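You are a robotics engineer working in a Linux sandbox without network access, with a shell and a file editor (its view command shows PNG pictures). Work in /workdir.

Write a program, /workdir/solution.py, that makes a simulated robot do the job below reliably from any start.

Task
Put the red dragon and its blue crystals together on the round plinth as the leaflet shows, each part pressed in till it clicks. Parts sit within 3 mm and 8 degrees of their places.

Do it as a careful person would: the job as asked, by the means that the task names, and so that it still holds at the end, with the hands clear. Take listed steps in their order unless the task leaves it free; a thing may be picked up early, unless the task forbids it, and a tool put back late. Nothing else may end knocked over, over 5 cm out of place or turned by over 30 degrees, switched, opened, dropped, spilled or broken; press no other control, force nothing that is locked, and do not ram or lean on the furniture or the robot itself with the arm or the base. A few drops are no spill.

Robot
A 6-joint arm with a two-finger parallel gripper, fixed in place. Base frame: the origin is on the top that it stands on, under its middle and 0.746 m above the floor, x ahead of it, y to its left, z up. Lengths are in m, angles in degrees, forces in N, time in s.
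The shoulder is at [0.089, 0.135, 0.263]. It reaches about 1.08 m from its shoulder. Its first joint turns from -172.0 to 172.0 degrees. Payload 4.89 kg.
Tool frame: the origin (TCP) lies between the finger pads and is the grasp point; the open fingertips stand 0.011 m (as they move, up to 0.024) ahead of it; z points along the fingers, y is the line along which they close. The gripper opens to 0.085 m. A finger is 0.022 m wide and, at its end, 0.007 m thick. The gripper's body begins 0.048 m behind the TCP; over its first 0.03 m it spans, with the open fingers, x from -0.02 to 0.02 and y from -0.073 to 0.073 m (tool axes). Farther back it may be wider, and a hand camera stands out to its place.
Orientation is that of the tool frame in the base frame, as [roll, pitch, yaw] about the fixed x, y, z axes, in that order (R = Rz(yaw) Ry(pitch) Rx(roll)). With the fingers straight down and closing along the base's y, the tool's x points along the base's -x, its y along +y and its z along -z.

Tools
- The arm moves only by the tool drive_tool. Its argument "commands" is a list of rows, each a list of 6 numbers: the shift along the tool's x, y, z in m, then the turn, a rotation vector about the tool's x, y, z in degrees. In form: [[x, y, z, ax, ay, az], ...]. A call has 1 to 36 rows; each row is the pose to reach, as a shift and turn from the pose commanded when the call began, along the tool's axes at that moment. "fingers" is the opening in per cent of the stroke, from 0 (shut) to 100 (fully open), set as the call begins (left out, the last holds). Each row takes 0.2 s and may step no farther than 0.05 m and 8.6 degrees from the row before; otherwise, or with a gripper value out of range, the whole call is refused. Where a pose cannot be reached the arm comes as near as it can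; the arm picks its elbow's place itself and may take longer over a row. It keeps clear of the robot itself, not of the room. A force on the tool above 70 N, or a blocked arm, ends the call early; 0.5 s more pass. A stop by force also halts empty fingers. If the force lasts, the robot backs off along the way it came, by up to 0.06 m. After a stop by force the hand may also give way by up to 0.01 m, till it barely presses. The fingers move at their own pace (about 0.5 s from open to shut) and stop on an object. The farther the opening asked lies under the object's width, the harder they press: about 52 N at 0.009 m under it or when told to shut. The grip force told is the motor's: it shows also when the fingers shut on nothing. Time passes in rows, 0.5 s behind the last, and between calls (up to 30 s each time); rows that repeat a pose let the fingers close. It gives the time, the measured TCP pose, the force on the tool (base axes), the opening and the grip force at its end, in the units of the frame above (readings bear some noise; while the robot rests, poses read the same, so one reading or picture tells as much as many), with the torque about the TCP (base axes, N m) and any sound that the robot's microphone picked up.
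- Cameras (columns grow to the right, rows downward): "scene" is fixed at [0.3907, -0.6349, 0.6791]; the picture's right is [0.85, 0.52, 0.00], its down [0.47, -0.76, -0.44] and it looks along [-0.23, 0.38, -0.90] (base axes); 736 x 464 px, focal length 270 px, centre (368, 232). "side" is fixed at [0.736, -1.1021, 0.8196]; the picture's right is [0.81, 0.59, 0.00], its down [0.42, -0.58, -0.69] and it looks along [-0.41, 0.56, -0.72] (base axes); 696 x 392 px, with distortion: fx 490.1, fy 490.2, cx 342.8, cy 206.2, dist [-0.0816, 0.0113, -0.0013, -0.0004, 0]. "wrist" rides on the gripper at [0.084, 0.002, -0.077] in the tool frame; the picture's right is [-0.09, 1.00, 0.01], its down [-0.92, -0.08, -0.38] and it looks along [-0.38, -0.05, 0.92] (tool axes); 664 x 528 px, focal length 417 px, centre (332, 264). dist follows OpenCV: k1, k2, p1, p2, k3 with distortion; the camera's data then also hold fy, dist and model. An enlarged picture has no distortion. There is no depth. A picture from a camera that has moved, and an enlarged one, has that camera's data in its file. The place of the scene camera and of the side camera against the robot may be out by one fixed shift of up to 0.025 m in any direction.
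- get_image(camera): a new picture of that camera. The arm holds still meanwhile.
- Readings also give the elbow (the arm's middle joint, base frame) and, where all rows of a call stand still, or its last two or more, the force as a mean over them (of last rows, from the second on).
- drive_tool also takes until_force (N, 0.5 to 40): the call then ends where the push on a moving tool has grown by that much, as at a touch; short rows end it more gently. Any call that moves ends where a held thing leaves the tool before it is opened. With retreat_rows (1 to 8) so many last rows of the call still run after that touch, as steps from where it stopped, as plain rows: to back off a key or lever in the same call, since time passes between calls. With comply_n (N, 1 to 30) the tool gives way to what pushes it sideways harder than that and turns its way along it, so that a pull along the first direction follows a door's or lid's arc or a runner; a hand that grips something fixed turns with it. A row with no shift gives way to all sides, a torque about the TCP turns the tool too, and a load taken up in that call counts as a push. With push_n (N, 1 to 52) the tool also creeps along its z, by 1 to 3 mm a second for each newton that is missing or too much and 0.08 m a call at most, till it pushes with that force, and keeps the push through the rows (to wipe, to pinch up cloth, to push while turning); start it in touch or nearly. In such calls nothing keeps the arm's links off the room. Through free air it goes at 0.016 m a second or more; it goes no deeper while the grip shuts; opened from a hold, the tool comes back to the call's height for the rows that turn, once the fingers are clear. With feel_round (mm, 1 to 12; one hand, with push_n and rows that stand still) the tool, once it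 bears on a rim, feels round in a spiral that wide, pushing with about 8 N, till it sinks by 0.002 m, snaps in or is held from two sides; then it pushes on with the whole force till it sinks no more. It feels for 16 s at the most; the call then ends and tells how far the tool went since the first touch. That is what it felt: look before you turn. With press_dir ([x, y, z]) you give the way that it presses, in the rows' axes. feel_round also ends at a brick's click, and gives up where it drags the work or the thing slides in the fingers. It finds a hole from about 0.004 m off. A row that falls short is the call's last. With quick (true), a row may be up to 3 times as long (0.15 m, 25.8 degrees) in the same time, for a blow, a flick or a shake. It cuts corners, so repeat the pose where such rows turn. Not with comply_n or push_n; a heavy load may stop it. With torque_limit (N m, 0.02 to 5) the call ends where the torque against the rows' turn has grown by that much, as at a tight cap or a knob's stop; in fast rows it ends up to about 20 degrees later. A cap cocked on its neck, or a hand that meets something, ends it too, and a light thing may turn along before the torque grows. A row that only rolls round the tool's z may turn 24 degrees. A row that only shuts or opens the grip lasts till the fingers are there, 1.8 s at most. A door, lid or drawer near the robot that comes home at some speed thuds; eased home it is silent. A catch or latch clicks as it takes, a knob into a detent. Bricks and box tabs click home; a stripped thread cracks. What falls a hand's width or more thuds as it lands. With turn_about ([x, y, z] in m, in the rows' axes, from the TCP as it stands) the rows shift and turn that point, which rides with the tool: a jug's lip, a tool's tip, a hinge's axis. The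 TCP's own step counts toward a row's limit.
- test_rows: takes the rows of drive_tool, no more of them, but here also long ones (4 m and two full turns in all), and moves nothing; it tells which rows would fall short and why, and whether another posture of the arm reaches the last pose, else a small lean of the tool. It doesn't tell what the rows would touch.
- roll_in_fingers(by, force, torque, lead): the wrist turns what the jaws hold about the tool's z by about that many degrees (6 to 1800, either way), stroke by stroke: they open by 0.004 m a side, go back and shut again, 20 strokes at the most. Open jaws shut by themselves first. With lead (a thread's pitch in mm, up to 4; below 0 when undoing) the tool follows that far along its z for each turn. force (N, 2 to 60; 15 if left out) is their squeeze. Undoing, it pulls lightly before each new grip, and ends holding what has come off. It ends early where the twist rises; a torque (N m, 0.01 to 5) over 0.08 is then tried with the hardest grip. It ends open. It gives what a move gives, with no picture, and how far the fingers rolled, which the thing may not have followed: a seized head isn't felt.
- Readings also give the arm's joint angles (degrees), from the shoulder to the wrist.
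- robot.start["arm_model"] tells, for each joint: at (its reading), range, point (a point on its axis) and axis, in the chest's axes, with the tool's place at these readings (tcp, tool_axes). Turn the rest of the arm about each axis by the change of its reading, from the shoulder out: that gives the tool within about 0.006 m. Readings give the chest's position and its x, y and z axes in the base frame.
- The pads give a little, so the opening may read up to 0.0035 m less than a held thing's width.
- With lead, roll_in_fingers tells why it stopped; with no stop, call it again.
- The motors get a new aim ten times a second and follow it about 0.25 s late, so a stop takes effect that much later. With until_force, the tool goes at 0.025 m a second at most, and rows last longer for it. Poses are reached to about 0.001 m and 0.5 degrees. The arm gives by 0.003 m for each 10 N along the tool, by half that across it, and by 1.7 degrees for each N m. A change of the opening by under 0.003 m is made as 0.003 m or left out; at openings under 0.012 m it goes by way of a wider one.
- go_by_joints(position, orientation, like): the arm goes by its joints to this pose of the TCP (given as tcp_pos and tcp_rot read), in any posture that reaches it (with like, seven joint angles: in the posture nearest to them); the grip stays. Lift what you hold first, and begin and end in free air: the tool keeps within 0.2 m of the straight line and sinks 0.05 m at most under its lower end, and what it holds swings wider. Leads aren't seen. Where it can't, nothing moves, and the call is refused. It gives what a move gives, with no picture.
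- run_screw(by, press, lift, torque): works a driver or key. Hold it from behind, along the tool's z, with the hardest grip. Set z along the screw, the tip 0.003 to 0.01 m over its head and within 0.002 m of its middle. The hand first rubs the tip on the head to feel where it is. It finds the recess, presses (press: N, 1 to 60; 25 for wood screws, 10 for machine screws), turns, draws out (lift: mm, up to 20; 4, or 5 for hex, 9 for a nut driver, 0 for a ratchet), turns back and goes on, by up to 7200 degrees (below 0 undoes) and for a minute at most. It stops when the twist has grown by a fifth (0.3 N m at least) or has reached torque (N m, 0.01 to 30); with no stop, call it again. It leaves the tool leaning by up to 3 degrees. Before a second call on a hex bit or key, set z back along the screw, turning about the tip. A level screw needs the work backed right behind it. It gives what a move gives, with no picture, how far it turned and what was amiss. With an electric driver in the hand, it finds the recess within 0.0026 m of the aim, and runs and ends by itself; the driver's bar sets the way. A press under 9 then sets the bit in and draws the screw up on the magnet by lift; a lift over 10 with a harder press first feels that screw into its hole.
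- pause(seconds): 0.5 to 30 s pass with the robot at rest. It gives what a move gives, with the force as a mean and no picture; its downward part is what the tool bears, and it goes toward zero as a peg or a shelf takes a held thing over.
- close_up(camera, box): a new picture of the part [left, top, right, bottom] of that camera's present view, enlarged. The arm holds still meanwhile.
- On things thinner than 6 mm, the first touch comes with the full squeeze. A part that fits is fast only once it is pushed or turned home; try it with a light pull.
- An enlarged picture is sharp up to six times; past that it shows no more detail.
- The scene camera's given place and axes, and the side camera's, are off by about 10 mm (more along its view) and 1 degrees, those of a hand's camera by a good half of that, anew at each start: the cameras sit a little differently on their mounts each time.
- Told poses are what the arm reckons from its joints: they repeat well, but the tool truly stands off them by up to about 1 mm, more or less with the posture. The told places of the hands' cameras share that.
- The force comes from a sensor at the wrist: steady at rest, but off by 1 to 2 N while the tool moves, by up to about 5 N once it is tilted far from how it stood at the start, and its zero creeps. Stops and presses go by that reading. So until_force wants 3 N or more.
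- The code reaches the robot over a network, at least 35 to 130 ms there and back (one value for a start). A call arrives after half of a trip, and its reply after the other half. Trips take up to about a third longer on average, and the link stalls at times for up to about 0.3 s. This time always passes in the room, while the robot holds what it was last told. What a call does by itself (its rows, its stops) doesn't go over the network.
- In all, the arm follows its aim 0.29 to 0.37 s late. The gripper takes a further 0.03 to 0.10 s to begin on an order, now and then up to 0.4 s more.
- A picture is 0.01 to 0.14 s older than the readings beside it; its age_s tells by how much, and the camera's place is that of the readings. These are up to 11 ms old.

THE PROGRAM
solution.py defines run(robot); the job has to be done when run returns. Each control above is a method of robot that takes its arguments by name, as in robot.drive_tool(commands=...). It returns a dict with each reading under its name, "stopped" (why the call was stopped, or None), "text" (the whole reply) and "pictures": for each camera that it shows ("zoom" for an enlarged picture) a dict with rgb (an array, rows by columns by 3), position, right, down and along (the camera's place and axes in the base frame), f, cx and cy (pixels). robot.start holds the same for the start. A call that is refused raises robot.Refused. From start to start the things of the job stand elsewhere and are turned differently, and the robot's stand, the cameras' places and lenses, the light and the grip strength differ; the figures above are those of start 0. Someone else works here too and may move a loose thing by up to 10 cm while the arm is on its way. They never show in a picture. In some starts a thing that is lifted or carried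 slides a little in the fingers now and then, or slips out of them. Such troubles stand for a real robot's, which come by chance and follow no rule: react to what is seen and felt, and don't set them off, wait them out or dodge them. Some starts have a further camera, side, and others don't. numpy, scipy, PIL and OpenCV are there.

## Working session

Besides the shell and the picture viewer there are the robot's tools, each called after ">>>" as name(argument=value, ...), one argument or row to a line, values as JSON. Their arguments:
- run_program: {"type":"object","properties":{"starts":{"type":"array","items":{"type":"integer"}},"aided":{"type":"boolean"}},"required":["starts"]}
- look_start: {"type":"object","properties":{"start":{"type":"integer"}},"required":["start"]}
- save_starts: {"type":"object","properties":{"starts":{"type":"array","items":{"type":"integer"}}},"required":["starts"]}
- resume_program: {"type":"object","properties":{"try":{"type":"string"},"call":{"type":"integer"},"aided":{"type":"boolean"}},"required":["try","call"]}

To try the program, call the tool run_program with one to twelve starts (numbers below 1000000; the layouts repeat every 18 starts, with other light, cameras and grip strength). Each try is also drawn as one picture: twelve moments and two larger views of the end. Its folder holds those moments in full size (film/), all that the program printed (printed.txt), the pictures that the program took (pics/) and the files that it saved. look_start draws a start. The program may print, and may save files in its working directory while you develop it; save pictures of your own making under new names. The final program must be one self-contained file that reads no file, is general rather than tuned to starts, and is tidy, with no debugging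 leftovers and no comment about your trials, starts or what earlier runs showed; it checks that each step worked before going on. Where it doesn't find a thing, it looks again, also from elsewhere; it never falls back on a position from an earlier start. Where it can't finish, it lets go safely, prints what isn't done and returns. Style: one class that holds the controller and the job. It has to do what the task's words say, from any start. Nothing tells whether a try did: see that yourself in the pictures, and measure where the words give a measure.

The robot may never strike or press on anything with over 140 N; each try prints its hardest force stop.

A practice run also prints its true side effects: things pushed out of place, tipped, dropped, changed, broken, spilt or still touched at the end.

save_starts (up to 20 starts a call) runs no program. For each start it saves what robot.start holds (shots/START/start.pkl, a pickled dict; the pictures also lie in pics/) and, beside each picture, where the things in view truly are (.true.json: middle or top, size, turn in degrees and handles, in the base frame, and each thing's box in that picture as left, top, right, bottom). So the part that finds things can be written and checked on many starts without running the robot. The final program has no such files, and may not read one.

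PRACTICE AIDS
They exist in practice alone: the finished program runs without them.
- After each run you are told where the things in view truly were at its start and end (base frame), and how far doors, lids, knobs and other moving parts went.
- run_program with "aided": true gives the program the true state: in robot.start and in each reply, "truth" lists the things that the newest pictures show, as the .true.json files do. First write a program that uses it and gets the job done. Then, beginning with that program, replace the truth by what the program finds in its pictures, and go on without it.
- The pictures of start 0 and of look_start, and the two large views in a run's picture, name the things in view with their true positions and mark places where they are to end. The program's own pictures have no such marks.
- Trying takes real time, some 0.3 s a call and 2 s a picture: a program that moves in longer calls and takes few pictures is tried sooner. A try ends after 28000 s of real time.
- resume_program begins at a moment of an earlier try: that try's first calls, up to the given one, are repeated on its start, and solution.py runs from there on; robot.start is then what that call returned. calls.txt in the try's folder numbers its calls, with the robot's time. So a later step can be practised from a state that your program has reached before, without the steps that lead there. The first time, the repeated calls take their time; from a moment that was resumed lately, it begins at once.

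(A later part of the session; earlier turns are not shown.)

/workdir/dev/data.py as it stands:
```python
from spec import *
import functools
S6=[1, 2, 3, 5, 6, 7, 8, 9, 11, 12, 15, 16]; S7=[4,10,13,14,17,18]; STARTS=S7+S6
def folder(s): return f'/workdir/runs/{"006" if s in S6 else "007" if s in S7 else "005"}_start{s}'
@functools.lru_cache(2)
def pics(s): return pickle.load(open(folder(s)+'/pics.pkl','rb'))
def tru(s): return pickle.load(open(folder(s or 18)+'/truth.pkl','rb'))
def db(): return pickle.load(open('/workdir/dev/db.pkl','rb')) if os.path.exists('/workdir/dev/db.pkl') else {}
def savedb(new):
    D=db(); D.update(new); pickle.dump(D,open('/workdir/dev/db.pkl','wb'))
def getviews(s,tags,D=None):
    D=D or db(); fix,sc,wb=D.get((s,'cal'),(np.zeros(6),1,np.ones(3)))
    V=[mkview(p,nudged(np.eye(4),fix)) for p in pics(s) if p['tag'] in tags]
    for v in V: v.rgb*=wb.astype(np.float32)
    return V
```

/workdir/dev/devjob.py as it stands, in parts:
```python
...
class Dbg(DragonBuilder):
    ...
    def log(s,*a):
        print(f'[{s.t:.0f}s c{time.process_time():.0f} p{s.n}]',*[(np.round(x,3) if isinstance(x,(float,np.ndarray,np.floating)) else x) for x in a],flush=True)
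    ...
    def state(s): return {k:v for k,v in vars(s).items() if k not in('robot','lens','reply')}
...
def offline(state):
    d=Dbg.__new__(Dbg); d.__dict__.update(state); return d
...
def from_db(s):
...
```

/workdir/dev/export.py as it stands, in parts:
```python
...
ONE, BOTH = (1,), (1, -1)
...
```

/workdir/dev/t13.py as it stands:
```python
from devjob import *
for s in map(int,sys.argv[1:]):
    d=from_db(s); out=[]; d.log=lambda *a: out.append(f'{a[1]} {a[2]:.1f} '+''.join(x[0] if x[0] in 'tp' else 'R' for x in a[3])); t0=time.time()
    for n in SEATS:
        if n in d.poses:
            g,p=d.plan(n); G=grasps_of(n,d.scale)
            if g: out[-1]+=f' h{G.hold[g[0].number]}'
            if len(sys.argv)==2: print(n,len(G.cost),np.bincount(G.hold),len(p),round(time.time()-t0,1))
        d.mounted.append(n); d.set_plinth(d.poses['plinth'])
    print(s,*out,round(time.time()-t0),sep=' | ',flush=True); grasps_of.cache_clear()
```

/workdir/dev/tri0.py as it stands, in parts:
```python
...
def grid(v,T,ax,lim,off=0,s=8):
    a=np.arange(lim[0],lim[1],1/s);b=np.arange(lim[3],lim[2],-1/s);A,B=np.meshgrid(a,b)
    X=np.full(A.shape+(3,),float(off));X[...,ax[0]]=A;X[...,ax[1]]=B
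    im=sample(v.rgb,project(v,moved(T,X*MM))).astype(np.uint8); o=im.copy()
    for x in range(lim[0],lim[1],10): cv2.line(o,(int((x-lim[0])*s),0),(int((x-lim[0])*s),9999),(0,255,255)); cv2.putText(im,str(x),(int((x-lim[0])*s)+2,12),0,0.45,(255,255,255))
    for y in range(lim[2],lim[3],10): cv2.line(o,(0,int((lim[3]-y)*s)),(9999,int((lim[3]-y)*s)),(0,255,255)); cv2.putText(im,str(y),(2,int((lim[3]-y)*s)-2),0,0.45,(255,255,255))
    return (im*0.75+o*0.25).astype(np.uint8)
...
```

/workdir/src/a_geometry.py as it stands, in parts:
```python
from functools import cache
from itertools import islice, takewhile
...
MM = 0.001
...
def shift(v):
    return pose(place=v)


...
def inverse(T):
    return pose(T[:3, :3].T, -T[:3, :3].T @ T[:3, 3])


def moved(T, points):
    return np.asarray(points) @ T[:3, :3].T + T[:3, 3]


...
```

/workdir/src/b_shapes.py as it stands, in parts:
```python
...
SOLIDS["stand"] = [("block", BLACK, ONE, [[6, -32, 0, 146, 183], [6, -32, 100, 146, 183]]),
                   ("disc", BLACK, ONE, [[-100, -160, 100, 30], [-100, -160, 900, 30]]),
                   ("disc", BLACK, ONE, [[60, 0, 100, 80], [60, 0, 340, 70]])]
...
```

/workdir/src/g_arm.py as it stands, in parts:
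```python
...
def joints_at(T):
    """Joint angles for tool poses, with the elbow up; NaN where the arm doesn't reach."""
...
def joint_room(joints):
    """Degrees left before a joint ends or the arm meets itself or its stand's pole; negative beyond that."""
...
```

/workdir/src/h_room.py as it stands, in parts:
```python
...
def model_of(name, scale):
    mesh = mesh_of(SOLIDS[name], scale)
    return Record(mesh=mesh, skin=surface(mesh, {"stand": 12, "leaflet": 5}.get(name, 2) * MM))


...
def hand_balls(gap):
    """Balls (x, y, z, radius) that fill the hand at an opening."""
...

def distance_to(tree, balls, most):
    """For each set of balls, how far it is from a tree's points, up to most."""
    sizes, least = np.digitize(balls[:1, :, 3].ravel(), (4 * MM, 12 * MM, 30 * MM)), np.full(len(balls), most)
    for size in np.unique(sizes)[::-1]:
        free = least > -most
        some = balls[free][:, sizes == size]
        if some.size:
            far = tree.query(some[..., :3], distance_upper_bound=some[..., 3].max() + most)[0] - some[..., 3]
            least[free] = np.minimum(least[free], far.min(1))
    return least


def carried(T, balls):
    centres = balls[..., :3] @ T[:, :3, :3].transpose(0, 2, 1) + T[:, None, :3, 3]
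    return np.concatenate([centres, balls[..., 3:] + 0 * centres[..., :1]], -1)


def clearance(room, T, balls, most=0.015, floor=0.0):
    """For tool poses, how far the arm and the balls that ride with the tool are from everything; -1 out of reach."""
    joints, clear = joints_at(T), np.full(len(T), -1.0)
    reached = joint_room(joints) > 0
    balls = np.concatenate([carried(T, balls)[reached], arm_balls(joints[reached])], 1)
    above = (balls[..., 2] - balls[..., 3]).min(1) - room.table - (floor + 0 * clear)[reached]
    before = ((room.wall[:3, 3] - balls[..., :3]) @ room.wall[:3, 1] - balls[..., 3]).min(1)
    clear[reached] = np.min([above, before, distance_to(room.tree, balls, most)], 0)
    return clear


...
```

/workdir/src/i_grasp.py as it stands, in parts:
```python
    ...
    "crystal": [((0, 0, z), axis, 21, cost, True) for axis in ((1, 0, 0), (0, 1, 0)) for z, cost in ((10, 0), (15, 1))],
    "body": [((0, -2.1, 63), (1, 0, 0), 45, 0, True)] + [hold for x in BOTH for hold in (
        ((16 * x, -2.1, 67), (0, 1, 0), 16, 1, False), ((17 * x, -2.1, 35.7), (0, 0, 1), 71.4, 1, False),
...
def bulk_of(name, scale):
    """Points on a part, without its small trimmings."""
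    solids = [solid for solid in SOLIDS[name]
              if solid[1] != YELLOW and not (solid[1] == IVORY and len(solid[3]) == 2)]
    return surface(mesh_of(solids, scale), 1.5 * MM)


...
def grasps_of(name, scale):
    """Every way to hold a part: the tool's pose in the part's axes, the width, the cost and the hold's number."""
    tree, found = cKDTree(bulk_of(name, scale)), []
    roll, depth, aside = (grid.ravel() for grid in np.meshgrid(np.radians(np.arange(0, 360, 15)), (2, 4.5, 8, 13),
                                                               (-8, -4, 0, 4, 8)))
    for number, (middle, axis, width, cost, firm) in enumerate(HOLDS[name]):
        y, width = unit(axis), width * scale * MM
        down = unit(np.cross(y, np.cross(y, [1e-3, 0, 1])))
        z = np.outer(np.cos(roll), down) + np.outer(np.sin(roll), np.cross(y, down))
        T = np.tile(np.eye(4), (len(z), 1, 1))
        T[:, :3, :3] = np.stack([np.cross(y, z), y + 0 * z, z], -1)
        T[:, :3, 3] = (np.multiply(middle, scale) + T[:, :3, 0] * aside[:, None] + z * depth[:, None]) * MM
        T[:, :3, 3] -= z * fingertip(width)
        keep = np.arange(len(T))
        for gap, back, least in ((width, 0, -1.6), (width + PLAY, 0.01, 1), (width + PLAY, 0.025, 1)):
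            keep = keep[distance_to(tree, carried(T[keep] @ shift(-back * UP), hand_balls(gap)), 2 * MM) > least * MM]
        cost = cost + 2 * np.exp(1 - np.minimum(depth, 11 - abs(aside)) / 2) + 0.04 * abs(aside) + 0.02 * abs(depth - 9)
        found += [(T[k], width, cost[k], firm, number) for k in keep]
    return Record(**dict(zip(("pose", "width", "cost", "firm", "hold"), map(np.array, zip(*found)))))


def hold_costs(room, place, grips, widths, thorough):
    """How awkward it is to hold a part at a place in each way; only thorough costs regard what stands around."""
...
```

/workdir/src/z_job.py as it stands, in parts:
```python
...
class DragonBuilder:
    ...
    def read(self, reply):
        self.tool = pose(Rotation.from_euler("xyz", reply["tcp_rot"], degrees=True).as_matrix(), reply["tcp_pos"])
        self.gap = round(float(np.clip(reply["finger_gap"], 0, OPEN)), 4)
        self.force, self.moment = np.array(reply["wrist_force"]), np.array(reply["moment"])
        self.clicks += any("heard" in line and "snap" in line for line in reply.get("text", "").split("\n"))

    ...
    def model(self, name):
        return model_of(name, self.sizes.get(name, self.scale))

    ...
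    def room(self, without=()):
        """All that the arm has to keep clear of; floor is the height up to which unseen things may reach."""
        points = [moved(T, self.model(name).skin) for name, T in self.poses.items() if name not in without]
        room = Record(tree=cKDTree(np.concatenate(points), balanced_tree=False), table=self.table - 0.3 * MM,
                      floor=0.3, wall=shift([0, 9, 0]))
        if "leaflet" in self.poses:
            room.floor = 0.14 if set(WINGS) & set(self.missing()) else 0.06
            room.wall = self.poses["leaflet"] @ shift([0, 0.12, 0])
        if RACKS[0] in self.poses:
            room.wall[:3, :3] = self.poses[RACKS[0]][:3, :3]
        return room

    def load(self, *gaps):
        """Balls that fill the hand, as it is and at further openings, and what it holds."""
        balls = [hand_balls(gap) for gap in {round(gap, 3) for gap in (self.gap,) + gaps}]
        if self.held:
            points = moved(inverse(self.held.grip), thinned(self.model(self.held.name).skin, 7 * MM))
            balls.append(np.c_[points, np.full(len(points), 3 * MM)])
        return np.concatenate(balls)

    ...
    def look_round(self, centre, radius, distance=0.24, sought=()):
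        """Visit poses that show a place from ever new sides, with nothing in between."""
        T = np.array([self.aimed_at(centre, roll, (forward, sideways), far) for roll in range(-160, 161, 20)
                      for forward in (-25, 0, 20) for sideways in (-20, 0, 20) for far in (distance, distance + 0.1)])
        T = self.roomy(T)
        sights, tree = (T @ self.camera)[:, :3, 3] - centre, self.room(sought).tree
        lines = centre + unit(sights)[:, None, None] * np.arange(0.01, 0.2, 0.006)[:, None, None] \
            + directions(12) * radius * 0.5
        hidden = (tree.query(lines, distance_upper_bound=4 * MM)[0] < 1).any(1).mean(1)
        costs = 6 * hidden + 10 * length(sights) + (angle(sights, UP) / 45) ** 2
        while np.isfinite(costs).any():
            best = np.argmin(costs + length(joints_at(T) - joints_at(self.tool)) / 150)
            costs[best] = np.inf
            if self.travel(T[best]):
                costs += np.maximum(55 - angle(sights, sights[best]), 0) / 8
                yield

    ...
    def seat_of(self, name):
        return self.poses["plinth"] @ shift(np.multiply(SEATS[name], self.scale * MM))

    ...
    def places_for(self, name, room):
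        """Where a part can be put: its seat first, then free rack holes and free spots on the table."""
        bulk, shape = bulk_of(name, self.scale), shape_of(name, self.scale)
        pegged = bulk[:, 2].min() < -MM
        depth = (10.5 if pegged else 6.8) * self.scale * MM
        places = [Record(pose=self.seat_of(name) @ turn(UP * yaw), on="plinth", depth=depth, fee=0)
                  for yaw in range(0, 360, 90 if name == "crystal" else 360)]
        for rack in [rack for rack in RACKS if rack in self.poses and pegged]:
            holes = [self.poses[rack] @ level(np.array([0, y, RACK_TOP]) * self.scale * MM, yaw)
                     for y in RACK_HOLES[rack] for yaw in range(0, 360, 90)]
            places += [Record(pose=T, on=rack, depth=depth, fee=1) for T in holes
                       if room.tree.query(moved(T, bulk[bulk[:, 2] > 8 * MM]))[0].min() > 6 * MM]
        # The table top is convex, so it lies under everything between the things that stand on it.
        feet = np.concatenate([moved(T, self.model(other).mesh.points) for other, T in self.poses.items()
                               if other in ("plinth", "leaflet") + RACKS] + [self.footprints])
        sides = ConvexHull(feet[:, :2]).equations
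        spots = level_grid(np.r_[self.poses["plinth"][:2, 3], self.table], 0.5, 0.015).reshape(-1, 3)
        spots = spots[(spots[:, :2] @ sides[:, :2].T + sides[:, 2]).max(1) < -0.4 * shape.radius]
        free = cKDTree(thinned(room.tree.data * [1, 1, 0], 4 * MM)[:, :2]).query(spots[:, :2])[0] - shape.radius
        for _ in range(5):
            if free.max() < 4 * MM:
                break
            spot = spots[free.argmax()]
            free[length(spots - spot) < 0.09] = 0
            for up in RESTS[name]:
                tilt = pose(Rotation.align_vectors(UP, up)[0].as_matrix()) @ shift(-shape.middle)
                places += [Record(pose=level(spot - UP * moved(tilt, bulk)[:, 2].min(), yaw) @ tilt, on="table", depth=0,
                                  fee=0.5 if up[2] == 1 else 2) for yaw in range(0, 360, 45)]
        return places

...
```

```bash
cd /workdir && python3 - <<'E'
s=open('src/h_room.py').read()
a=s.index('def distance_to'); b=s.index('def carried')
s=s[:a]+'''def cloud_of(points, step):
    """Points, with a search tree for exact distances to them and a grid of rough ones."""
    cells = np.round((points - points.min(0)) / step).astype(int)
    empty = np.ones(cells.max(0) + 1, bool)
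    empty[tuple(cells.T)] = False
    return Record(tree=cKDTree(points, balanced_tree=False), corner=points.min(0), step=step,
                  rough=ndimage.distance_transform_edt(empty, step).astype(np.float32))


def distance_to(cloud, balls, most):
    """For each set of balls, how far it is from a cloud, up to most."""
    at = (balls[..., :3] - cloud.corner) / cloud.step
    cells = (at + 0.5).astype(int).clip(0, np.array(cloud.rough.shape) - 1)
    at -= cells
    far = np.sqrt(cloud.rough[cells[..., 0], cells[..., 1], cells[..., 2]] ** 2
                  + np.einsum("...i,...i", at, at) * cloud.step ** 2) - balls[..., 3]
    slack, least = 1.4 * cloud.step, far.min(1, keepdims=True)
    close = (far < np.minimum(most, least + slack) + slack) & (least > -slack)
    far[close] = cloud.tree.query(balls[close, :3])[0] - balls[close, 3]
    return np.minimum(far.min(1), most)


'''+s[b:]
s=s.replace('distance_to(room.tree,','distance_to(room.cloud,')
open('src/h_room.py','w').write(s)
s=open('src/i_grasp.py').read()
s=s.replace('tree, found = cKDTree(bulk_of(name, scale)), []','cloud, found = cloud_of(bulk_of(name, scale), 1.5 * MM), []').replace('distance_to(tree,','distance_to(cloud,')
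s=s.replace('''    roll, depth, aside = (grid.ravel() for grid in np.meshgrid(np.radians(np.arange(0, 360, 15)), (2, 4.5, 8, 13),
                                                               (-8, -4, 0, 4, 8)))
''','''    on_pad = [(depth, 0) for depth in (2, 4.5, 8, 13)] + [
        (depth, aside * side) for depth, aside in ((2, 8), (3, 4), (5, 6), (10, 7)) for side in BOTH]
    roll, depth, aside = np.array([(np.radians(roll), *place) for roll in range(0, 360, 15) for place in on_pad]).T
''')
open('src/i_grasp.py','w').write(s)
s=open('src/z_job.py').read()
s=s.replace('''        points = [moved(T, self.model(name).skin) for name, T in self.poses.items() if name not in without]
        room = Record(tree=cKDTree(np.concatenate(points), balanced_tree=False), table=self.table - 0.3 * MM,
                      floor=0.3, wall=shift([0, 9, 0]))
''','''        things = tuple((name, self.sizes.get(name, self.scale), tuple(T.ravel())) for name, T in self.poses.items()
                       if name not in without)
        room = Record(cloud=cloud_around(things), table=self.table - 0.3 * MM, floor=0.3, wall=shift([0, 9, 0]))
''').replace('self.room(sought).tree','self.room(sought).cloud.tree').replace('room.tree.','room.cloud.tree.')
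open('src/z_job.py','w').write(s)
s=open('src/h_room.py').read()
s=s.replace('def distance_to','''@lru_cache(3)
def cloud_around(things):
    return cloud_of(np.concatenate([moved(np.reshape(T, (4, 4)), model_of(name, scale).skin)
                                    for name, scale, T in things]), 0.01)


def distance_to''')
open('src/h_room.py','w').write(s)
E
sed -i 's/^from functools import cache/from functools import cache, lru_cache/' src/a_geometry.py; sed -i 's/-160, 900, 30/-160, 450, 30/' dev/shapes_tail.txt; python3 dev/export.py; cd dev; python3 -m cProfile -s tottime t13.py 18 | grep -v '^ *[0-9 ]*\]' | head -20; cat > t14.py <<'E'
from devjob import *
d=from_db(18)
for n in ['crystal','right wing']:
    G=grasps_of(n,d.scale); room=d.room([n])
    for T in (d.poses[n],d.seat_of(n)):
        print(n,[np.isfinite(hold_costs(room,T,G.pose,G.width,k)).sum() for k in (0,1)])
print(inverse(d.poses['right rack'])@d.poses['leaflet'],inverse(d.poses['right rack'])@d.poses['plinth'])
E
python3 t14.py
```

```text
crystal 1152 [288 288 288 288] 204 0.8
body 572 [ 21  52 133  91  52 133  90] 97 1.5
tail 6733 [239 206 156 121 110 114 129 168 229 152  85  48  36  37  48  70  74 101 124 107 136 132 127 128 135 151 142  90 120 156 168 167 139 102  91  82 181 182 174 130  94  81  73  82 105 140  95  80  73
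right wing 699 [181 191 182  76  69] 12 6.2
left wing 699 [182 189 180  78  70] 13 7.2
neck 1041 [274 159 288 205  57  58] 133 7.9
head 3946 [288 200 189 173 175 179 177 178 176 173 173  67  66 113 110  85  82  99 109  87  76 103 114 103  77  85 109  98  84  88 110] 173 9.9
18 | crystal inf tp | body 7.8 tp h1 | tail 10.9 Rp h52 | right wing inf p | left wing inf p | neck 8.9 Rp h0 | head 9.8 Rp h15 | 10
         2711679 function calls (2692740 primitive calls) in 10.322 seconds

   Ordered by: internal time

   ncalls  tottime  percall  cumtime  percall filename:lineno(function)
     1142    3.156    0.003    3.648    0.003 h_room.py:63(distance_to)
        7    1.600    0.229    3.324    0.475 z_job.py:370(places_for)
    43667    0.933    0.000    0.933    0.000 {method 'reduce' of 'numpy.ufunc' objects}
     1680    0.491    0.000    1.298    0.001 c_mesh.py:87(render)
     1142    0.374    0.000    0.375    0.000 h_room.py:76(carried)
    14761    0.254    0.000    0.259    0.000 _methods.py:98(_clip)
      800    0.253    0.000    3.786    0.005 h_room.py:81(clearance)
crystal [np.int64(0), np.int64(0)]
crystal [np.int64(207), np.int64(45)]
right wing [np.int64(12), np.int64(0)]
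right wing [np.int64(109), np.int64(109)]
[[1.   0.   0.   0.19]
 [0.   1.   0.   0.25]
 [0.   0.   1.   0.  ]
 [0.   0.   0.   1.  ]] [[ 0.3819 -0.9242 -0.      0.2174]
 [ 0.9242  0.3819 -0.      0.0242]
 [ 0.     -0.      1.      0.    ]
 [ 0.      0.      0.      1.    ]]
```

```bash
cd /workdir/dev && cat > t14.py <<'E'
from devjob import *
d=from_db(18)
for n in ['crystal','right wing']:
    G=grasps_of(n,d.scale); room=d.room([n]); print(d.poses[n],d.table); T=d.poses[n]@G.pose
    ok=(joint_room(joints_at(T))>3)&(T[:,2,2]<0.1); b=carried(T,hand_balls(G.width[0]+PLAY)); print(ok.sum(),np.sort((b[ok,:,2]-b[ok,:,3]).min(1))[-5:]); print(joints_at(T[np.argsort(T[:,2,2])[:3]]))
E
python3 t14.py
```

```text
[[-0.0068 -0.8928  0.4504  0.3657]
 [ 0.01   -0.4504 -0.8928 -0.4846]
 [ 0.9999 -0.0016  0.012   0.0046]
 [ 0.      0.      0.      1.    ]] -0.005566310183711345
138 [-0.0613 -0.0613 -0.0613 -0.0613 -0.0613]
[[-71.1508  39.0423 110.068  149.8369  89.8068 172.0802]
 [-71.1525  38.4234 110.0866 149.2365  89.8068 172.0785]
 [-71.1537  37.9924 110.0941 148.8131  89.8068 172.0773]]
[[-0.0276 -0.9995 -0.0119  0.1731]
 [ 0.9987 -0.027  -0.0429 -0.7541]
 [ 0.0426 -0.0131  0.999   0.0193]
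 [ 0.      0.      0.      1.    ]] -0.005566310183711345
26 [0.0104 0.0105 0.012  0.0131 0.0163]
[[-91.8771  51.3119  69.7657 118.6531  89.3963 176.545 ]
 [-91.8751  51.4854  69.8473 118.9081  89.3962 176.547 ]
 [-91.8724  51.7304  69.9575 119.2634  89.3961 176.5498]]
```

```bash
cd /workdir && python3 - <<'E'
s=open('src/i_grasp.py').read()
s=s.replace('found += [(T[k], width, cost[k], firm, number) for k in keep]','found += [(T[k] * [side, side, 1, 1], width, cost[k], firm, number) for k in keep for side in BOTH]')
s=s.replace('(1, 0, 0), 45, 0, True','(1, 0, 0), 46.5, 0, True')
open('src/i_grasp.py','w').write(s)
E
cd dev; (python3 t13.py 1 2 3 4 5 6 7 8 9 > /tmp/a & python3 t13.py 10 11 12 13 14 15 16 17 18 > /tmp/b; wait; cat /tmp/a /tmp/b | sed 's/right wing/rw/; s/left wing/lw/')
```

```text
1 | crystal 7.6 p h3 | body 7.3 tp h1 | tail 16.2 tp h4 | rw 0.2 p h0 | lw 1.1 p h0 | neck 13.5 Rp h3 | head 12.0 Rp h18 | 17
2 | crystal inf tp | body 7.0 tp h1 | tail 12.6 Rp h47 | rw 0.3 p h0 | lw 0.6 p h0 | neck 9.2 Rp h1 | head 9.5 p h15 | 15
3 | crystal inf tp | body 13.3 ttp h2 | tail 18.7 tRp h4 | rw 0.3 p h0 | lw 0.6 p h0 | neck 9.2 Rp h1 | head 9.2 p h14 | 15
4 | crystal inf tp | body 8.4 tp h1 | tail 10.7 p h53 | rw 1.1 p h0 | lw inf p | neck 18.9 tRp h1 | head 10.8 p h14 | 9
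5 | crystal 8.1 p h1 | body 7.1 tp h1 | tail 10.9 Rp h52 | rw 0.5 p h0 | lw 1.0 p h0 | neck 9.9 Rp h1 | head 10.9 Rp h18 | 14
6 | crystal 6.8 p h3 | body 10.3 tp h1 | tail 5.6 p h16 | rw 0.3 p h0 | lw 2.2 p h0 | neck 9.3 tp h0 | head 10.4 Rp h17 | 12
7 | crystal 7.5 p h3 | body 13.9 tp h1 | tail 12.4 Rp h41 | rw 0.5 p h0 | lw 0.2 p h0 | neck 11.8 Rp h3 | head 10.8 Rp h16 | 12
10 | crystal 17.7 ttp h2 | body 13.7 tp h2 | tail 8.9 p h46 | rw 0.4 p h0 | lw 1.0 p h0 | neck 10.5 Rp h1 | head 9.7 Rp h15 | 15
11 | body 12.7 tp h2 | tail inf p | rw 0.4 p h0 | lw 0.5 p h0 | neck 9.6 Rp h1 | head 9.4 p h16 | 12
12 | crystal 17.4 ttp h0 | body 12.8 tp h2 | tail 14.8 tp h4 | rw 0.5 p h0 | lw 0.9 p h0 | neck 9.7 Rp h1 | head 9.4 p h15 | 13
13 | crystal inf tp | body 14.5 ttp h2 | tail 11.1 Rp h50 | rw 0.4 p h0 | lw 1.4 p h0 | neck 18.3 tRp h1 | head 10.2 Rp h16 | 15
14 | crystal 11.9 tp h1 | body 13.8 tp h2 | tail 12.0 Rp h46 | rw 0.5 p h0 | lw 1.4 p h0 | neck 19.1 tRp h3 | head 8.9 p h14 | 12Traceback (most recent call last):
  File "/workdir/dev/t13.py", line 3, in <module>
    d=from_db(s); out=[]; d.log=lambda *a: out.append(f'{a[1]} {a[2]:.1f} '+''.join(x[0] if x[0] in 'tp' else 'R' for x in a[3])); t0=time.time()
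  File "/workdir/dev/devjob.py", line 24, in from_db
    yaw=heading(d.poses['left wing'][:3,3]-d.poses['right wing'][:3,3])
                ~~~~~~~^^^^^^^^^^^^^
KeyError: 'left wing'
Traceback (most recent call last):
  File "/workdir/dev/t13.py", line 3, in <module>
    d=from_db(s); out=[]; d.log=lambda *a: out.append(f'{a[1]} {a[2]:.1f} '+''.join(x[0] if x[0] in 'tp' else 'R' for x in a[3])); t0=time.time()
  File "/workdir/dev/devjob.py", line 24, in from_db
    yaw=heading(d.poses['left wing'][:3,3]-d.poses['right wing'][:3,3])
                ~~~~~~~^^^^^^^^^^^^^
KeyError: 'left wing'
```

```bash
cd /workdir && cat >> dev/devjob.py <<'E'
class Count:
    def __init__(s,r): s.r=r; s.calls=0; s.start=r.start; s.Refused=r.Refused
    def __getattr__(s,k):
        def f(**kw): s.calls+=1; return getattr(s.r,k)(**kw)
        return f
def _cp(s,name):
    pickle.dump(dict(s.state(),lens=s.lens),open(f'state_{name.replace(" ","_")}.pkl','wb')); s.log('=== checkpoint',name,'call',s.robot.calls); s.tag=name
    if name==getattr(s,'stop_at',None): raise RuntimeError('dev stop')
Dbg.checkpoint=_cp
def loadstate(folder,name):
    d=offline(pickle.load(open(f'/workdir/runs/{folder}/state_{name.replace(" ","_")}.pkl','rb'))); d.stop_at=None; return d
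def resumed(robot,folder,name):
    d=loadstate(folder,name); d.robot=Count(robot); d.read(robot.start); return d
E
cat > solution.py <<'E'
import sys; sys.path.insert(0,'/workdir/dev')
from devjob import *
def run(robot):
    sys.stdout,out=open('log.txt','w'),sys.stdout
    try: Dbg(Count(robot)).run()
    except Exception: traceback.print_exc(file=sys.stdout)
    sys.stdout.flush(); sys.stdout=out; print(''.join(open('log.txt').readlines()[-2:]))
E
cp solution.py dev/sol_dev.py; head -5 runs/017_start1/calls.txt
```

```text
1 1.7 s drive_tool
2 6.0 s drive_tool
3 7.2 s drive_tool
4 8.1 s drive_tool
5 8.1 s get_image
```

>>> run_program(
  starts=[5,6],
  aided=true,
)

```text
start 5: the program ran to its end; ended at 1000 s after 775 calls; force stops 0; side effects: none; picture: runs/018_start5/film.png
truly, at the start (base frame, m): dragon plinth middle [0.196, -0.56, 0.009], turned 63.0 degrees; crystal cluster middle [0.283, -0.328, 0.006], turned -108.0 degrees; dragon body middle [0.257, -0.838, 0.02], turned 70.0 degrees; dragon tail middle [0.382, -0.713, 0.016], turned 8.0 degrees; dragon wing middle [0.166, -0.794, 0.06], turned 89.0 degrees; dragon wing middle [0.177, -0.319, 0.06], turned 89.0 degrees; dragon neck middle [0.43, -0.496, 0.006], turned -114.0 degrees; dragon head middle [0.436, -0.308, 0.005], turned 42.0 degrees; leaflet middle [-0.1, -0.598, 0.139], turned 95.0 degrees
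truly, at the end (base frame, m): dragon plinth middle [0.196, -0.559, 0.009], turned 63.0 degrees; crystal cluster middle [0.253, -0.55, 0.038], turned -27.0 degrees; dragon body middle [0.189, -0.556, 0.049], turned 63.0 degrees; dragon tail middle [0.143, -0.516, 0.099], turned 62.0 degrees; dragon wing middle [0.161, -0.608, 0.122], turned 61.0 degrees; dragon wing middle [0.215, -0.502, 0.122], turned 65.0 degrees; dragon neck middle [0.217, -0.57, 0.099], turned 63.0 degrees; dragon head middle [0.232, -0.577, 0.138], turned 63.0 degrees; leaflet middle [-0.1, -0.598, 0.139], turned 95.0 degrees
[1000s c65 p126] SEATED head [0.4 0.3 0.7] [-0.1  0.6 -0.1]
The dragon and its crystals are mounted; every part clicked home.

start 6: the program ran to its end; ended at 825 s after 664 calls; force stops 0; side effects: none; picture: runs/018_start6/film.png
truly, at the start (base frame, m): dragon plinth middle [0.552, 0.163, 0.013], turned 155.0 degrees; crystal cluster middle [0.402, 0.325, 0.009], turned 96.0 degrees; dragon body middle [0.786, -0.042, 0.026], turned 94.0 degrees; dragon tail middle [0.804, 0.194, 0.021], turned 128.0 degrees; dragon wing middle [0.828, 0.049, 0.071], turned 177.0 degrees; dragon wing middle [0.339, 0.077, 0.071], turned 177.0 degrees; dragon neck middle [0.345, 0.27, 0.009], turned -117.0 degrees; dragon head middle [0.434, -0.003, 0.009], turned 28.0 degrees; leaflet middle [0.62, -0.216, 0.131], turned 179.0 degrees
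truly, at the end (base frame, m): dragon plinth middle [0.551, 0.163, 0.013], turned 155.0 degrees; crystal cluster middle [0.539, 0.227, 0.046], turned 64.0 degrees; dragon body middle [0.547, 0.154, 0.059], turned 155.0 degrees; dragon tail middle [0.503, 0.101, 0.118], turned 153.0 degrees; dragon wing middle [0.608, 0.124, 0.142], turned 153.0 degrees; dragon wing middle [0.485, 0.183, 0.142], turned 156.0 degrees; dragon neck middle [0.563, 0.187, 0.116], turned 156.0 degrees; dragon head middle [0.571, 0.206, 0.161], turned 156.0 degrees
[825s c69 p119] SEATED head [ 0.6 -0.2  0.1] [3.  0.9 0.5]
The dragon and its crystals are mounted; every part clicked home.
```

```bash
cd /workdir && grep -v '   press' runs/018_start5/log.txt | sed 's/  */ /g; s/stopped.*by [0-9.]* N.*\[/stop [/' | cut -c1-170
```

```text
[7s c1 p1] plinth spot [ 0.192 -0.558 0.015] [ 0.192 -0.554 0.015] 0.256
[25s c1 p5] leaflet 0.87 [-0.095 -0.602 -0. ] 1.028
[48s c7 p12] plinth 7 0.89 [ 0.196 -0.56 -0.005] 0.905 0.019 [ 0.227 4.738 -2.767 -0.295 -0.559 0.156]
[48s c7 p12] leaflet 0.854 [-0.104 -0.6 -0.002] 1.093
[61s c9 p14] try right wing 0.324 0.297 [ 0.258 -0.826 0.03 ] (np.float64(0.011966824132177018), np.float64(1.216776962704763))
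[61s c9 p14] try left wing 0.301 0.298 [ 0.258 -0.826 0.03 ] (np.float64(0.022379622586887388), np.float64(2.185465785195104))
[61s c11 p14] try right wing 0.328 [ 0.258 -0.826 0.03 ] 874 0.054 0.112
[61s c12 p14] try left wing 0.344 [ 0.258 -0.826 0.03 ] 874 0.054 0.112
[61s c13 p14] try body 0.817 [ 0.258 -0.826 0.03 ] 874 0.054 0.112
[74s c14 p16] try right wing 0.899 0.866 [ 0.165 -0.774 0.056] (np.float64(0.02297731869059811), np.float64(2.863694193801792))
[74s c15 p16] try left wing 0.36 0.267 [ 0.165 -0.774 0.056] (np.float64(0.020603363339027177), np.float64(3.6019262577749984))
[84s c16 p18] try tail 0.888 [ 0.379 -0.718 0.016] 228 0.045 0.064
[93s c17 p20] try left wing 0.852 0.927 [ 0.176 -0.342 0.054] (np.float64(0.023871788338896065), np.float64(2.88715586063595))
[102s c19 p22] try head 0.276 [ 0.422 -0.498 0.017] 159 0.035 0.064
[102s c20 p22] try neck 0.889 [ 0.422 -0.498 0.017] 159 0.035 0.064
[112s c21 p24] try head 0.876 [ 0.435 -0.309 0.007] 55 0.022 0.028
[120s c22 p26] try crystal 0.823 [ 0.283 -0.327 0.015] 65 0.029 0.052
[120s c22 p26] === checkpoint crystal call 80
[123s c22 p27] plinth check 0.887
[130s c22 p29] locate crystal 0.942 [0. 0.441] up [-0.001 -1. 0.008]
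[130s c24 p29] plan crystal 7.911 ['plinth'] 4
[137s c24 p29] grasp ((0, 0, 15), (1, 0, 0), 21) z [ 0. 0.966 -0.259] tilt 14.5
[137s c24 p30] pregrasp 0.967 [ 0.015 -0.118 -0.445]
[142s c24 p30] gripped 19.2 19.003 [ 0. -0.6 0.9]
[143s c24 p31] in hand 0.881 [ 0.2 -0.3 -0.6] [-0.1 0.2 0.1] sd [0.3 0.5 0.7 0.6 0.4 0.7] gap 19.2
[151s c25 p31] carried to plinth 2.732 up [0. 0. 1.] tilt 74.704
[151s c25 p32] in hand 0.939 [-0. 0.5 0.1] [-0. -0. -0.1] sd [0.3 0.5 0.7 0.6 0.4 0.7] gap 19.2
[151s c25 p32] aim 0.886 [-0.524 0.527 0.211] 0.007
[156s c25 p32] stopped stopped in row 8: the force on the tool changed by as much as was asked; the commanded pose now lies on the row's line, as far along as the tool go
[160s c25 p32] lowered 0 1.42
[177s c25 p34] locate crystal 0.975 [0.001 0.773] up [ 0.001 -0.003 1. ]
[177s c25 p34] SEATED crystal [ 0.3 -0. 0.7] [-0.1 -0.1 -0.2]
[177s c25 p34] === checkpoint body call 123
[182s c26 p35] plinth check 0.945
[189s c26 p37] locate body 0.84 [0. 0.051] up [ 0.988 -0.006 -0.157]
[189s c26 p37] plan body 7.069 ['table', 'plinth'] 2
[196s c26 p37] grasp ((16, -2.1, 67), (0, 1, 0), 16) z [-0.867 0. -0.499] tilt 39.204
[196s c27 p38] pregrasp 0.896 [ 0.06 -0.232 0.554]
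[201s c27 p38] gripped 12.4 14.479 [ 1.9 -1. 1.9]
[203s c27 p39] in hand 0.868 [ 0.3 0.9 -2.5] [ 0.8 -0.4 -1. ] sd [0.3 0.3 0.3 0.2 0.2 0.2] gap 12.4
[211s c28 p39] carried to table 5.059 up [0. 0. 1.] tilt 60.134
[211s c28 p40] in hand 0.887 [-0.2 0. -0.1] [ 0. 0. -0.] sd [0.3 0.3 0.3 0.3 0.2 0.2] gap 12.4
[215s c28 p40] stopped stopped in row 4: the force on the tool changed by as much as was asked; the commanded pose now lies on the row's line, as far along as the tool go
[222s c28 p40] lowered 0 0.077
[228s c29 p41] plinth check 0.871
[235s c29 p43] locate body 0.828 [0.001 0.114] up [ 0. -0.001 1. ]
[235s c29 p43] plan body 0.434 ['plinth'] 1
[238s c29 p43] grasp ((0, -2.1, 63), (1, 0, 0), 46.5) z [ 0. 0.259 -0.966] tilt 14.803
[238s c29 p44] pregrasp 0.867 [ 0.182 0.056 -0.131]
[242s c29 p44] gripped 38.7 42.079 [-0.6 -1. 0.9]
[244s c29 p45] in hand 0.836 [0.3 0. 0. ] [ 0.1 0. -0.1] sd [0.3 0.3 0.2 0.1 0.2 0.2] gap 38.7
[255s c32 p45] carried to plinth 0.214 up [0. 0. 1.] tilt 15.5
[255s c32 p46] in hand 0.853 [-0.2 -0.4 -0. ] [-0.1 0.1 0. ] sd [0.3 0.3 0.2 0.1 0.2 0.2] gap 38.7
[255s c32 p46] aim 0.684 [-0.117 0.092 0.184] 0.205
[260s c32 p46] stopped stopped in row 8: the force on the tool changed by as much as was asked; the commanded pose now lies on the row's line, as far along as the tool go
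[265s c32 p46] lowered 0 1.284
[293s c32 p48] locate body 0.806 [0.001 0.214] up [-0. -0.001 1. ]
[293s c32 p48] SEATED body [0.7 0. 0.7] [-0.1 0. -0.1]
[293s c32 p48] === checkpoint tail call 212
[298s c33 p49] plinth check 0.722
[305s c33 p51] locate tail 0.874 [0. 0.77] up [ 0.962 -0.255 0.096]
[305s c37 p51] plan tail 10.556 ['plinth'] 9
[318s c38 p51] grasp (array([15.3 , 56.05, 26.1 ]), array([ 0.5799, -0.1678, -0.7972]), 10.4) z [-0.766 0.221 -0.604] tilt 31.636
[318s c38 p52] pregrasp 0.907 [ 0.201 0.009 -0.02 ]
[322s c38 p52] gripped 9.9 9.411 [-0.2 -0.5 1.1]
[324s c38 p53] in hand 0.87 [-0.4 0.9 -1.9] [2.3 3.4 1.9] sd [0.3 0.4 0.3 0.5 0.6 0.6] gap 9.9
[337s c39 p53] carried to plinth 5.661 up [0. 0. 1.] tilt 49.319
[337s c39 p54] in hand 0.844 [ 0.2 -0.1 -0.3] [-0.4 0.5 0.6] sd [0.3 0.4 0.4 0.5 0.6 0.6] gap 9.9
[337s c39 p54] aim 0.831 [-0.265 0.557 0.243] -0.082
[341s c39 p54] stopped stopped in row 6: the force on the tool changed by as much as was asked; the commanded pose now lies on the row's line, as far along as the tool go
[353s c39 p54] lowered 0 1.219
[359s c39 p55] plinth check 0.798
[368s c40 p57] locate tail 0.777 [0.001 1.743] up [0.01 0.005 1. ]
[373s c40 p57] grasp (array([0. , 0.5, 7. ]), array([1., 0., 0.]), 20.5) z [ 0. 0.259 -0.966] tilt 15.212
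[373s c40 p58] pregrasp 0.793 [ 0.111 -0.127 0.048]
[377s c40 p58] gripped 18.9 18.551 [ 1.6 0.1 -0.3]
[402s c41 p60] locate tail 0.789 [0.001 1.062] up [0.016 0.004 1. ]
[402s c41 p60] SEATED tail [0.6 0. 0.3] [ 0.2 -0.9 1.1]
[402s c41 p60] === checkpoint right wing call 289
[406s c41 p61] plinth check 0.726
[414s c41 p63] locate right wing 0.869 [0. 0.067] up [ 0.041 -0.013 0.999]
[414s c42 p63] plan right wing 0.55 ['plinth'] 1
[419s c42 p63] grasp ((-4.5, 0.8, 39), (0, 1, 0), 12.3) z [-0.26 0. -0.966] tilt 12.614
[419s c42 p64] pregrasp 0.905 [ 0.176 -0.162 -0.097]
[424s c42 p64] gripped 12.4 11.131 [0.4 0.6 0.1]
[426s c43 p65] in hand 0.548 [-0.2 0.4 0.2] [-0.7 0.2 0.8] sd [0.8 1.2 1. 0.4 0.8 1.8] gap 12.4
[430s c43 p65] carried to plinth 0.28 up [0. 0. 1.] tilt 14.905
[430s c43 p66] in hand 0.686 [ 0.6 -0.4 0.2] [-0.2 -0.3 -0.6] sd [0.9 1.2 1. 0.4 0.8 1.7] gap 12.1
[430s c43 p66] aim 0.723 [0.028 0.299 0.138] 0.147
[434s c43 p66] stopped stopped in row 5: the force on the tool changed by as much as was asked; the commanded pose now lies on the row's line, as far along as the tool go
[444s c43 p66] lowered 0 1.161
[465s c43 p68] locate right wing 0.8 [0. 1.41] up [ 0.01 -0.01 1. ]
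[465s c43 p68] SEATED right wing [0.3 0.2 0.1] [-0.6 -0.6 -0.6]
[465s c43 p68] === checkpoint left wing call 341
[468s c43 p69] plinth check 0.748
[477s c44 p71] locate left wing 0.887 [0. 0.104] up [-0.04 -0.012 0.999]
[477s c44 p71] plan left wing 1.017 ['plinth'] 1
[482s c44 p71] grasp ((4.5, 0.8, 39), (0, 1, 0), 12.3) z [ 0.258 0. -0.966] tilt 12.819
[482s c45 p72] pregrasp 0.928 [ 0.042 -0.095 0.049]
[486s c45 p72] gripped 12.4 11.131 [ 0.9 -0.2 0.9]
[488s c45 p73] in hand 0.907 [0.2 0.2 0.4] [-0.7 -0.4 -0.1] sd [0.4 0.3 0.4 0.1 0.4 0.1] gap 12.4
[492s c45 p73] carried to plinth 0.426 up [0. 0. 1.] tilt 14.627
[492s c45 p74] in hand 0.892 [ 0. 0.2 -0.1] [ 0.1 -0.2 0.1] sd [0.4 0.3 0.5 0.1 0.4 0.1] gap 12.4
[492s c45 p74] aim 0.642 [-0.152 0.528 0.045] 0.146
[496s c45 p74] stopped stopped in row 6: the force on the tool changed by as much as was asked; the commanded pose now lies on the row's line, as far along as the tool go
[500s c45 p74] lowered 0 8.644
[503s c45 p74] stopped stopped in row 6: the force on the tool changed by as much as was asked; the commanded pose now lies on the row's line, as far along as the tool go
[507s c45 p74] lowered 1 8.326
[509s c45 p74] stopped stopped in row 6: the force on the tool changed by as much as was asked; the commanded pose now lies on the row's line, as far along as the tool go
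[515s c45 p74] lowered 2 8.626
[518s c45 p74] stopped stopped in row 5: the force on the tool changed by as much as was asked; the commanded pose now lies on the row's line, as far along as the tool go
[528s c45 p74] lowered 3 1.031
[550s c46 p76] locate left wing 0.648 [0.001 0.824] up [-0.015 -0.009 1. ]
[550s c46 p76] SEATED left wing [0.7 0.1 1.1] [-0.5 0.9 -0.2]
[550s c46 p76] === checkpoint neck call 416
[554s c47 p77] plinth check 0.75
[561s c47 p79] locate neck 0.946 [0. 0.353] up [ 0.986 0.165 -0.027]
[561s c48 p79] plan neck 9.657 ['left rack', 'plinth'] 2
[568s c48 p79] grasp ((0, -8.3, 38), (0, 1, 0), 19.5) z [-0.867 0. -0.499] tilt 32.802
[568s c48 p80] pregrasp 0.934 [ 0.08 0.369 -0.599]
[572s c48 p80] gripped 14.3 17.646 [-0.8 0.2 8.6]
[574s c48 p81] in hand 0.95 [-0.1 -1.3 -1.5] [-0. -0.2 -0.4] sd [0.3 0.3 0.3 0.3 0.9 1.5] gap 14.3
[581s c48 p81] carried to left rack 5.894 up [0. 0. 1.] tilt 60.1
[581s c49 p82] in hand 0.949 [0. 0.7 0. ] [-0.1 0. 0. ] sd [0.3 0.3 0.3 0.3 0.9 1.5] gap 14.3
[581s c49 p82] aim 1.0 [0.028 0.22 0.516] -0.075
[584s c49 p82] stopped stopped in row 5: the force on the tool changed by as much as was asked; the commanded pose now lies on the row's line, as far along as the tool go
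[589s c49 p82] lowered 0 9.577
[592s c49 p82] stopped stopped in row 5: the force on the tool changed by as much as was asked; the commanded pose now lies on the row's line, as far along as the tool go
[598s c49 p82] lowered 1 9.455
[600s c49 p82] stopped stopped in row 4: the force on the tool changed by as much as was asked; the commanded pose now lies on the row's line, as far along as the tool go
[604s c49 p82] lowered 2 9.984
[606s c49 p82] stopped stopped in row 4: the force on the tool changed by as much as was asked; the commanded pose now lies on the row's line, as far along as the tool go
[611s c49 p82] lowered 3 10.609
[613s c49 p82] stopped stopped in row 4: the force on the tool changed by as much as was asked; the commanded pose now lies on the row's line, as far along as the tool go
[619s c49 p82] lowered 4 9.649
[622s c49 p82] stopped stopped in row 4: the force on the tool changed by as much as was asked; the commanded pose now lies on the row's line, as far along as the tool go
[624s c49 p82] lowered 5 10.709
[627s c49 p82] stopped stopped in row 4: the force on the tool changed by as much as was asked; the commanded pose now lies on the row's line, as far along as the tool go
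[631s c49 p82] lowered 6 10.57
[633s c49 p82] stopped stopped in row 4: the force on the tool changed by as much as was asked; the commanded pose now lies on the row's line, as far along as the tool go
[638s c49 p82] lowered 7 10.629
[640s c49 p82] stopped stopped in row 4: the force on the tool changed by as much as was asked; the commanded pose now lies on the row's line, as far along as the tool go
[643s c49 p82] lowered 8 10.49
[654s c49 p82] stopped stopped in row 4: the force on the tool changed by as much as was asked; the commanded pose now lies on the row's line, as far along as the tool go
[658s c49 p82] lowered 0 0.271
[664s c49 p83] plinth check 0.732
[671s c49 p85] locate neck 0.944 [0.001 0.256] up [ 0.986 0.163 -0.028]
[671s c50 p85] plan neck 10.911 ['left rack', 'plinth'] 6
[680s c50 p85] grasp ((0, -4.6, 23), (0, 1, 0.3), 20.3) z [-0.867 0.143 -0.478] tilt 35.13
[680s c51 p86] pregrasp 0.913 [0.263 0.273 0.122]
[684s c51 p86] gripped 19.5 18.37 [ 0.2 -0.5 1.9]
[686s c51 p87] in hand 0.927 [-0.1 1.9 0.4] [ 0.5 -1.1 3.5] sd [0.3 0.3 0.5 0.3 0.3 0.8] gap 19.5
[692s c51 p87] carried to left rack 6.048 up [0. 0. 1.] tilt 62.927
[692s c51 p88] in hand 0.876 [-0. 0.2 0. ] [-0.1 0.1 0.3] sd [0.3 0.4 0.5 0.3 0.3 0.9] gap 19.5
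[692s c51 p88] aim 0.973 [-0.658 0.653 0.056] -0.103
[696s c51 p88] stopped stopped in row 5: the force on the tool changed by as much as was asked; the commanded pose now lies on the row's line, as far along as the tool go
[706s c51 p88] lowered 0 1.532
[712s c51 p89] gone neck
[712s c51 p89] plinth check 0.738
[733s c53 p95] try neck 0.9 [ 0.338 -0.379 0.049] 42 0.018 0.064
[741s c53 p97] locate neck 0.962 [0. 0.193] up [-0.001 -0. 1. ]
[741s c54 p97] plan neck 0.386 ['plinth'] 1
[747s c54 p97] grasp ((0, -8.3, 38), (1, 0, 0), 19.5) z [ 0. 0.259 -0.966] tilt 14.901
[747s c54 p98] pregrasp 0.965 [ 0.006 0.003 -0.007]
[752s c54 p98] gripped 18.3 17.646 [0.5 0.1 0.1]
[753s c54 p99] in hand 0.947 [-0.2 0.2 0.2] [-0.1 -0.4 -0. ] sd [0.3 0.3 0.5 0.3 0.3 0.6] gap 18.3
[758s c54 p99] carried to plinth 0.174 up [0. 0. 1.] tilt 15.42
[758s c54 p100] in hand 0.923 [-0.1 0.1 -0.2] [ 0.1 -0. 0.2] sd [0.3 0.3 0.5 0.3 0.3 0.6] gap 18.3
[758s c54 p100] aim 0.62 [-0.529 0.692 0.283] -0.288
[763s c55 p100] stopped stopped in row 10: the force on the tool changed by as much as was asked; the commanded pose now lies on the row's line, as far along as the tool 
[769s c55 p100] lowered 0 1.095
[794s c55 p102] locate neck 0.771 [0.001 0.847] up [0.005 0.001 1. ]
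[794s c55 p102] SEATED neck [0.8 0.5 0.4] [ 0. -0.3 0. ]
[794s c55 p102] === checkpoint head call 616
[806s c55 p105] locate head 0.939 [0. 0.157] up [ 0.972 0.177 -0.154]
[806s c58 p105] plan head 10.833 ['left rack', 'plinth'] 6
[813s c58 p105] grasp (array([ 9.45, 12. , 28.85]), array([ 0.1712, 0.6618, -0.7299]), 5.2) z [-0.815 -0.322 -0.483] tilt 39.033
[813s c58 p106] pregrasp 0.957 [-0.219 0.165 -0.177]
[817s c58 p106] gripped 5.6 4.706 [2.6 0.2 0.2]
[819s c58 p107] in hand 0.947 [-3.6 1.6 -0.4] [ 9. 13.6 10.8] sd [0.5 0.3 0.3 0.3 0.6 0.8] gap 5.6
[826s c59 p107] carried to left rack 5.5 up [0. 0. 1.] tilt 51.43
[826s c59 p108] in hand 0.954 [-0.4 0.1 -0.1] [-0.2 0.1 0.2] sd [0.5 0.3 0.3 0.4 0.6 0.8] gap 5.6
[826s c59 p108] aim 0.919 [1.099 1.224 0.276] -0.0
[830s c59 p108] stopped stopped in row 5: the force on the tool changed by as much as was asked; the commanded pose now lies on the row's line, as far along as the tool g
[834s c59 p108] lowered 0 9.021
[837s c59 p108] stopped stopped in row 4: the force on the tool changed by as much as was asked; the commanded pose now lies on the row's line, as far along as the tool g
[842s c59 p108] lowered 1 9.464
[844s c59 p108] stopped stopped in row 4: the force on the tool changed by as much as was asked; the commanded pose now lies on the row's line, as far along as the tool g
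[849s c59 p108] lowered 2 10.46
[851s c59 p108] stopped stopped in row 4: the force on the tool changed by as much as was asked; the commanded pose now lies on the row's line, as far along as the tool g
[855s c59 p108] lowered 3 10.47
[858s c59 p108] stopped stopped in row 5: the force on the tool changed by as much as was asked; the commanded pose now lies on the row's line, as far along as the tool g
[870s c59 p108] lowered 4 1.069
[877s c59 p109] gone head
[877s c59 p109] plinth check 0.794
[920s c62 p119] try head 0.848 [ 0.325 -0.369 0.037] 15 0.013 0.046
[929s c62 p121] locate head 0.93 [0. 0.302] up [0.004 0.025 1. ]
[929s c64 p121] plan head 0.679 ['plinth'] 1
[939s c64 p121] grasp ((0, -3.5, 14), (1, 0, 0), 25) z [ 0. 0. -1.] tilt 1.265
[939s c64 p122] pregrasp 0.915 [ 0.161 0.206 -0.057]
[943s c64 p122] gripped 21.7 22.623 [0.8 1.2 1. ]
[945s c64 p123] in hand 0.845 [ 0.1 0.1 -0.2] [-1.4 1. 0.8] sd [0.3 0.5 0.5 1. 1. 0.4] gap 21.7
[955s c65 p123] carried to plinth 0.237 up [0. 0. 1.] tilt 1.3
[955s c65 p124] in hand 0.767 [-0.1 0.5 -0.2] [-0. -0.5 -0.1] sd [0.3 0.6 0.6 1. 1. 0.4] gap 21.7
[955s c65 p124] aim 0.703 [-0.158 0.468 -0.013] -0.195
[959s c65 p124] stopped stopped in row 5: the force on the tool changed by as much as was asked; the commanded pose now lies on the row's line, as far along as the tool g
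[968s c65 p124] lowered 0 6.196
[971s c65 p124] stopped stopped in row 7: the force on the tool changed by as much as was asked; the commanded pose now lies on the row's line, as far along as the tool g
[979s c65 p124] lowered 1 5.883
[1000s c65 p126] locate head 0.877 [0.001 0.383] up [-0.011 -0.002 1. ]
[1000s c65 p126] SEATED head [0.4 0.3 0.7] [-0.1 0.6 -0.1]
The dragon and its crystals are mounted; every part clicked home.
```

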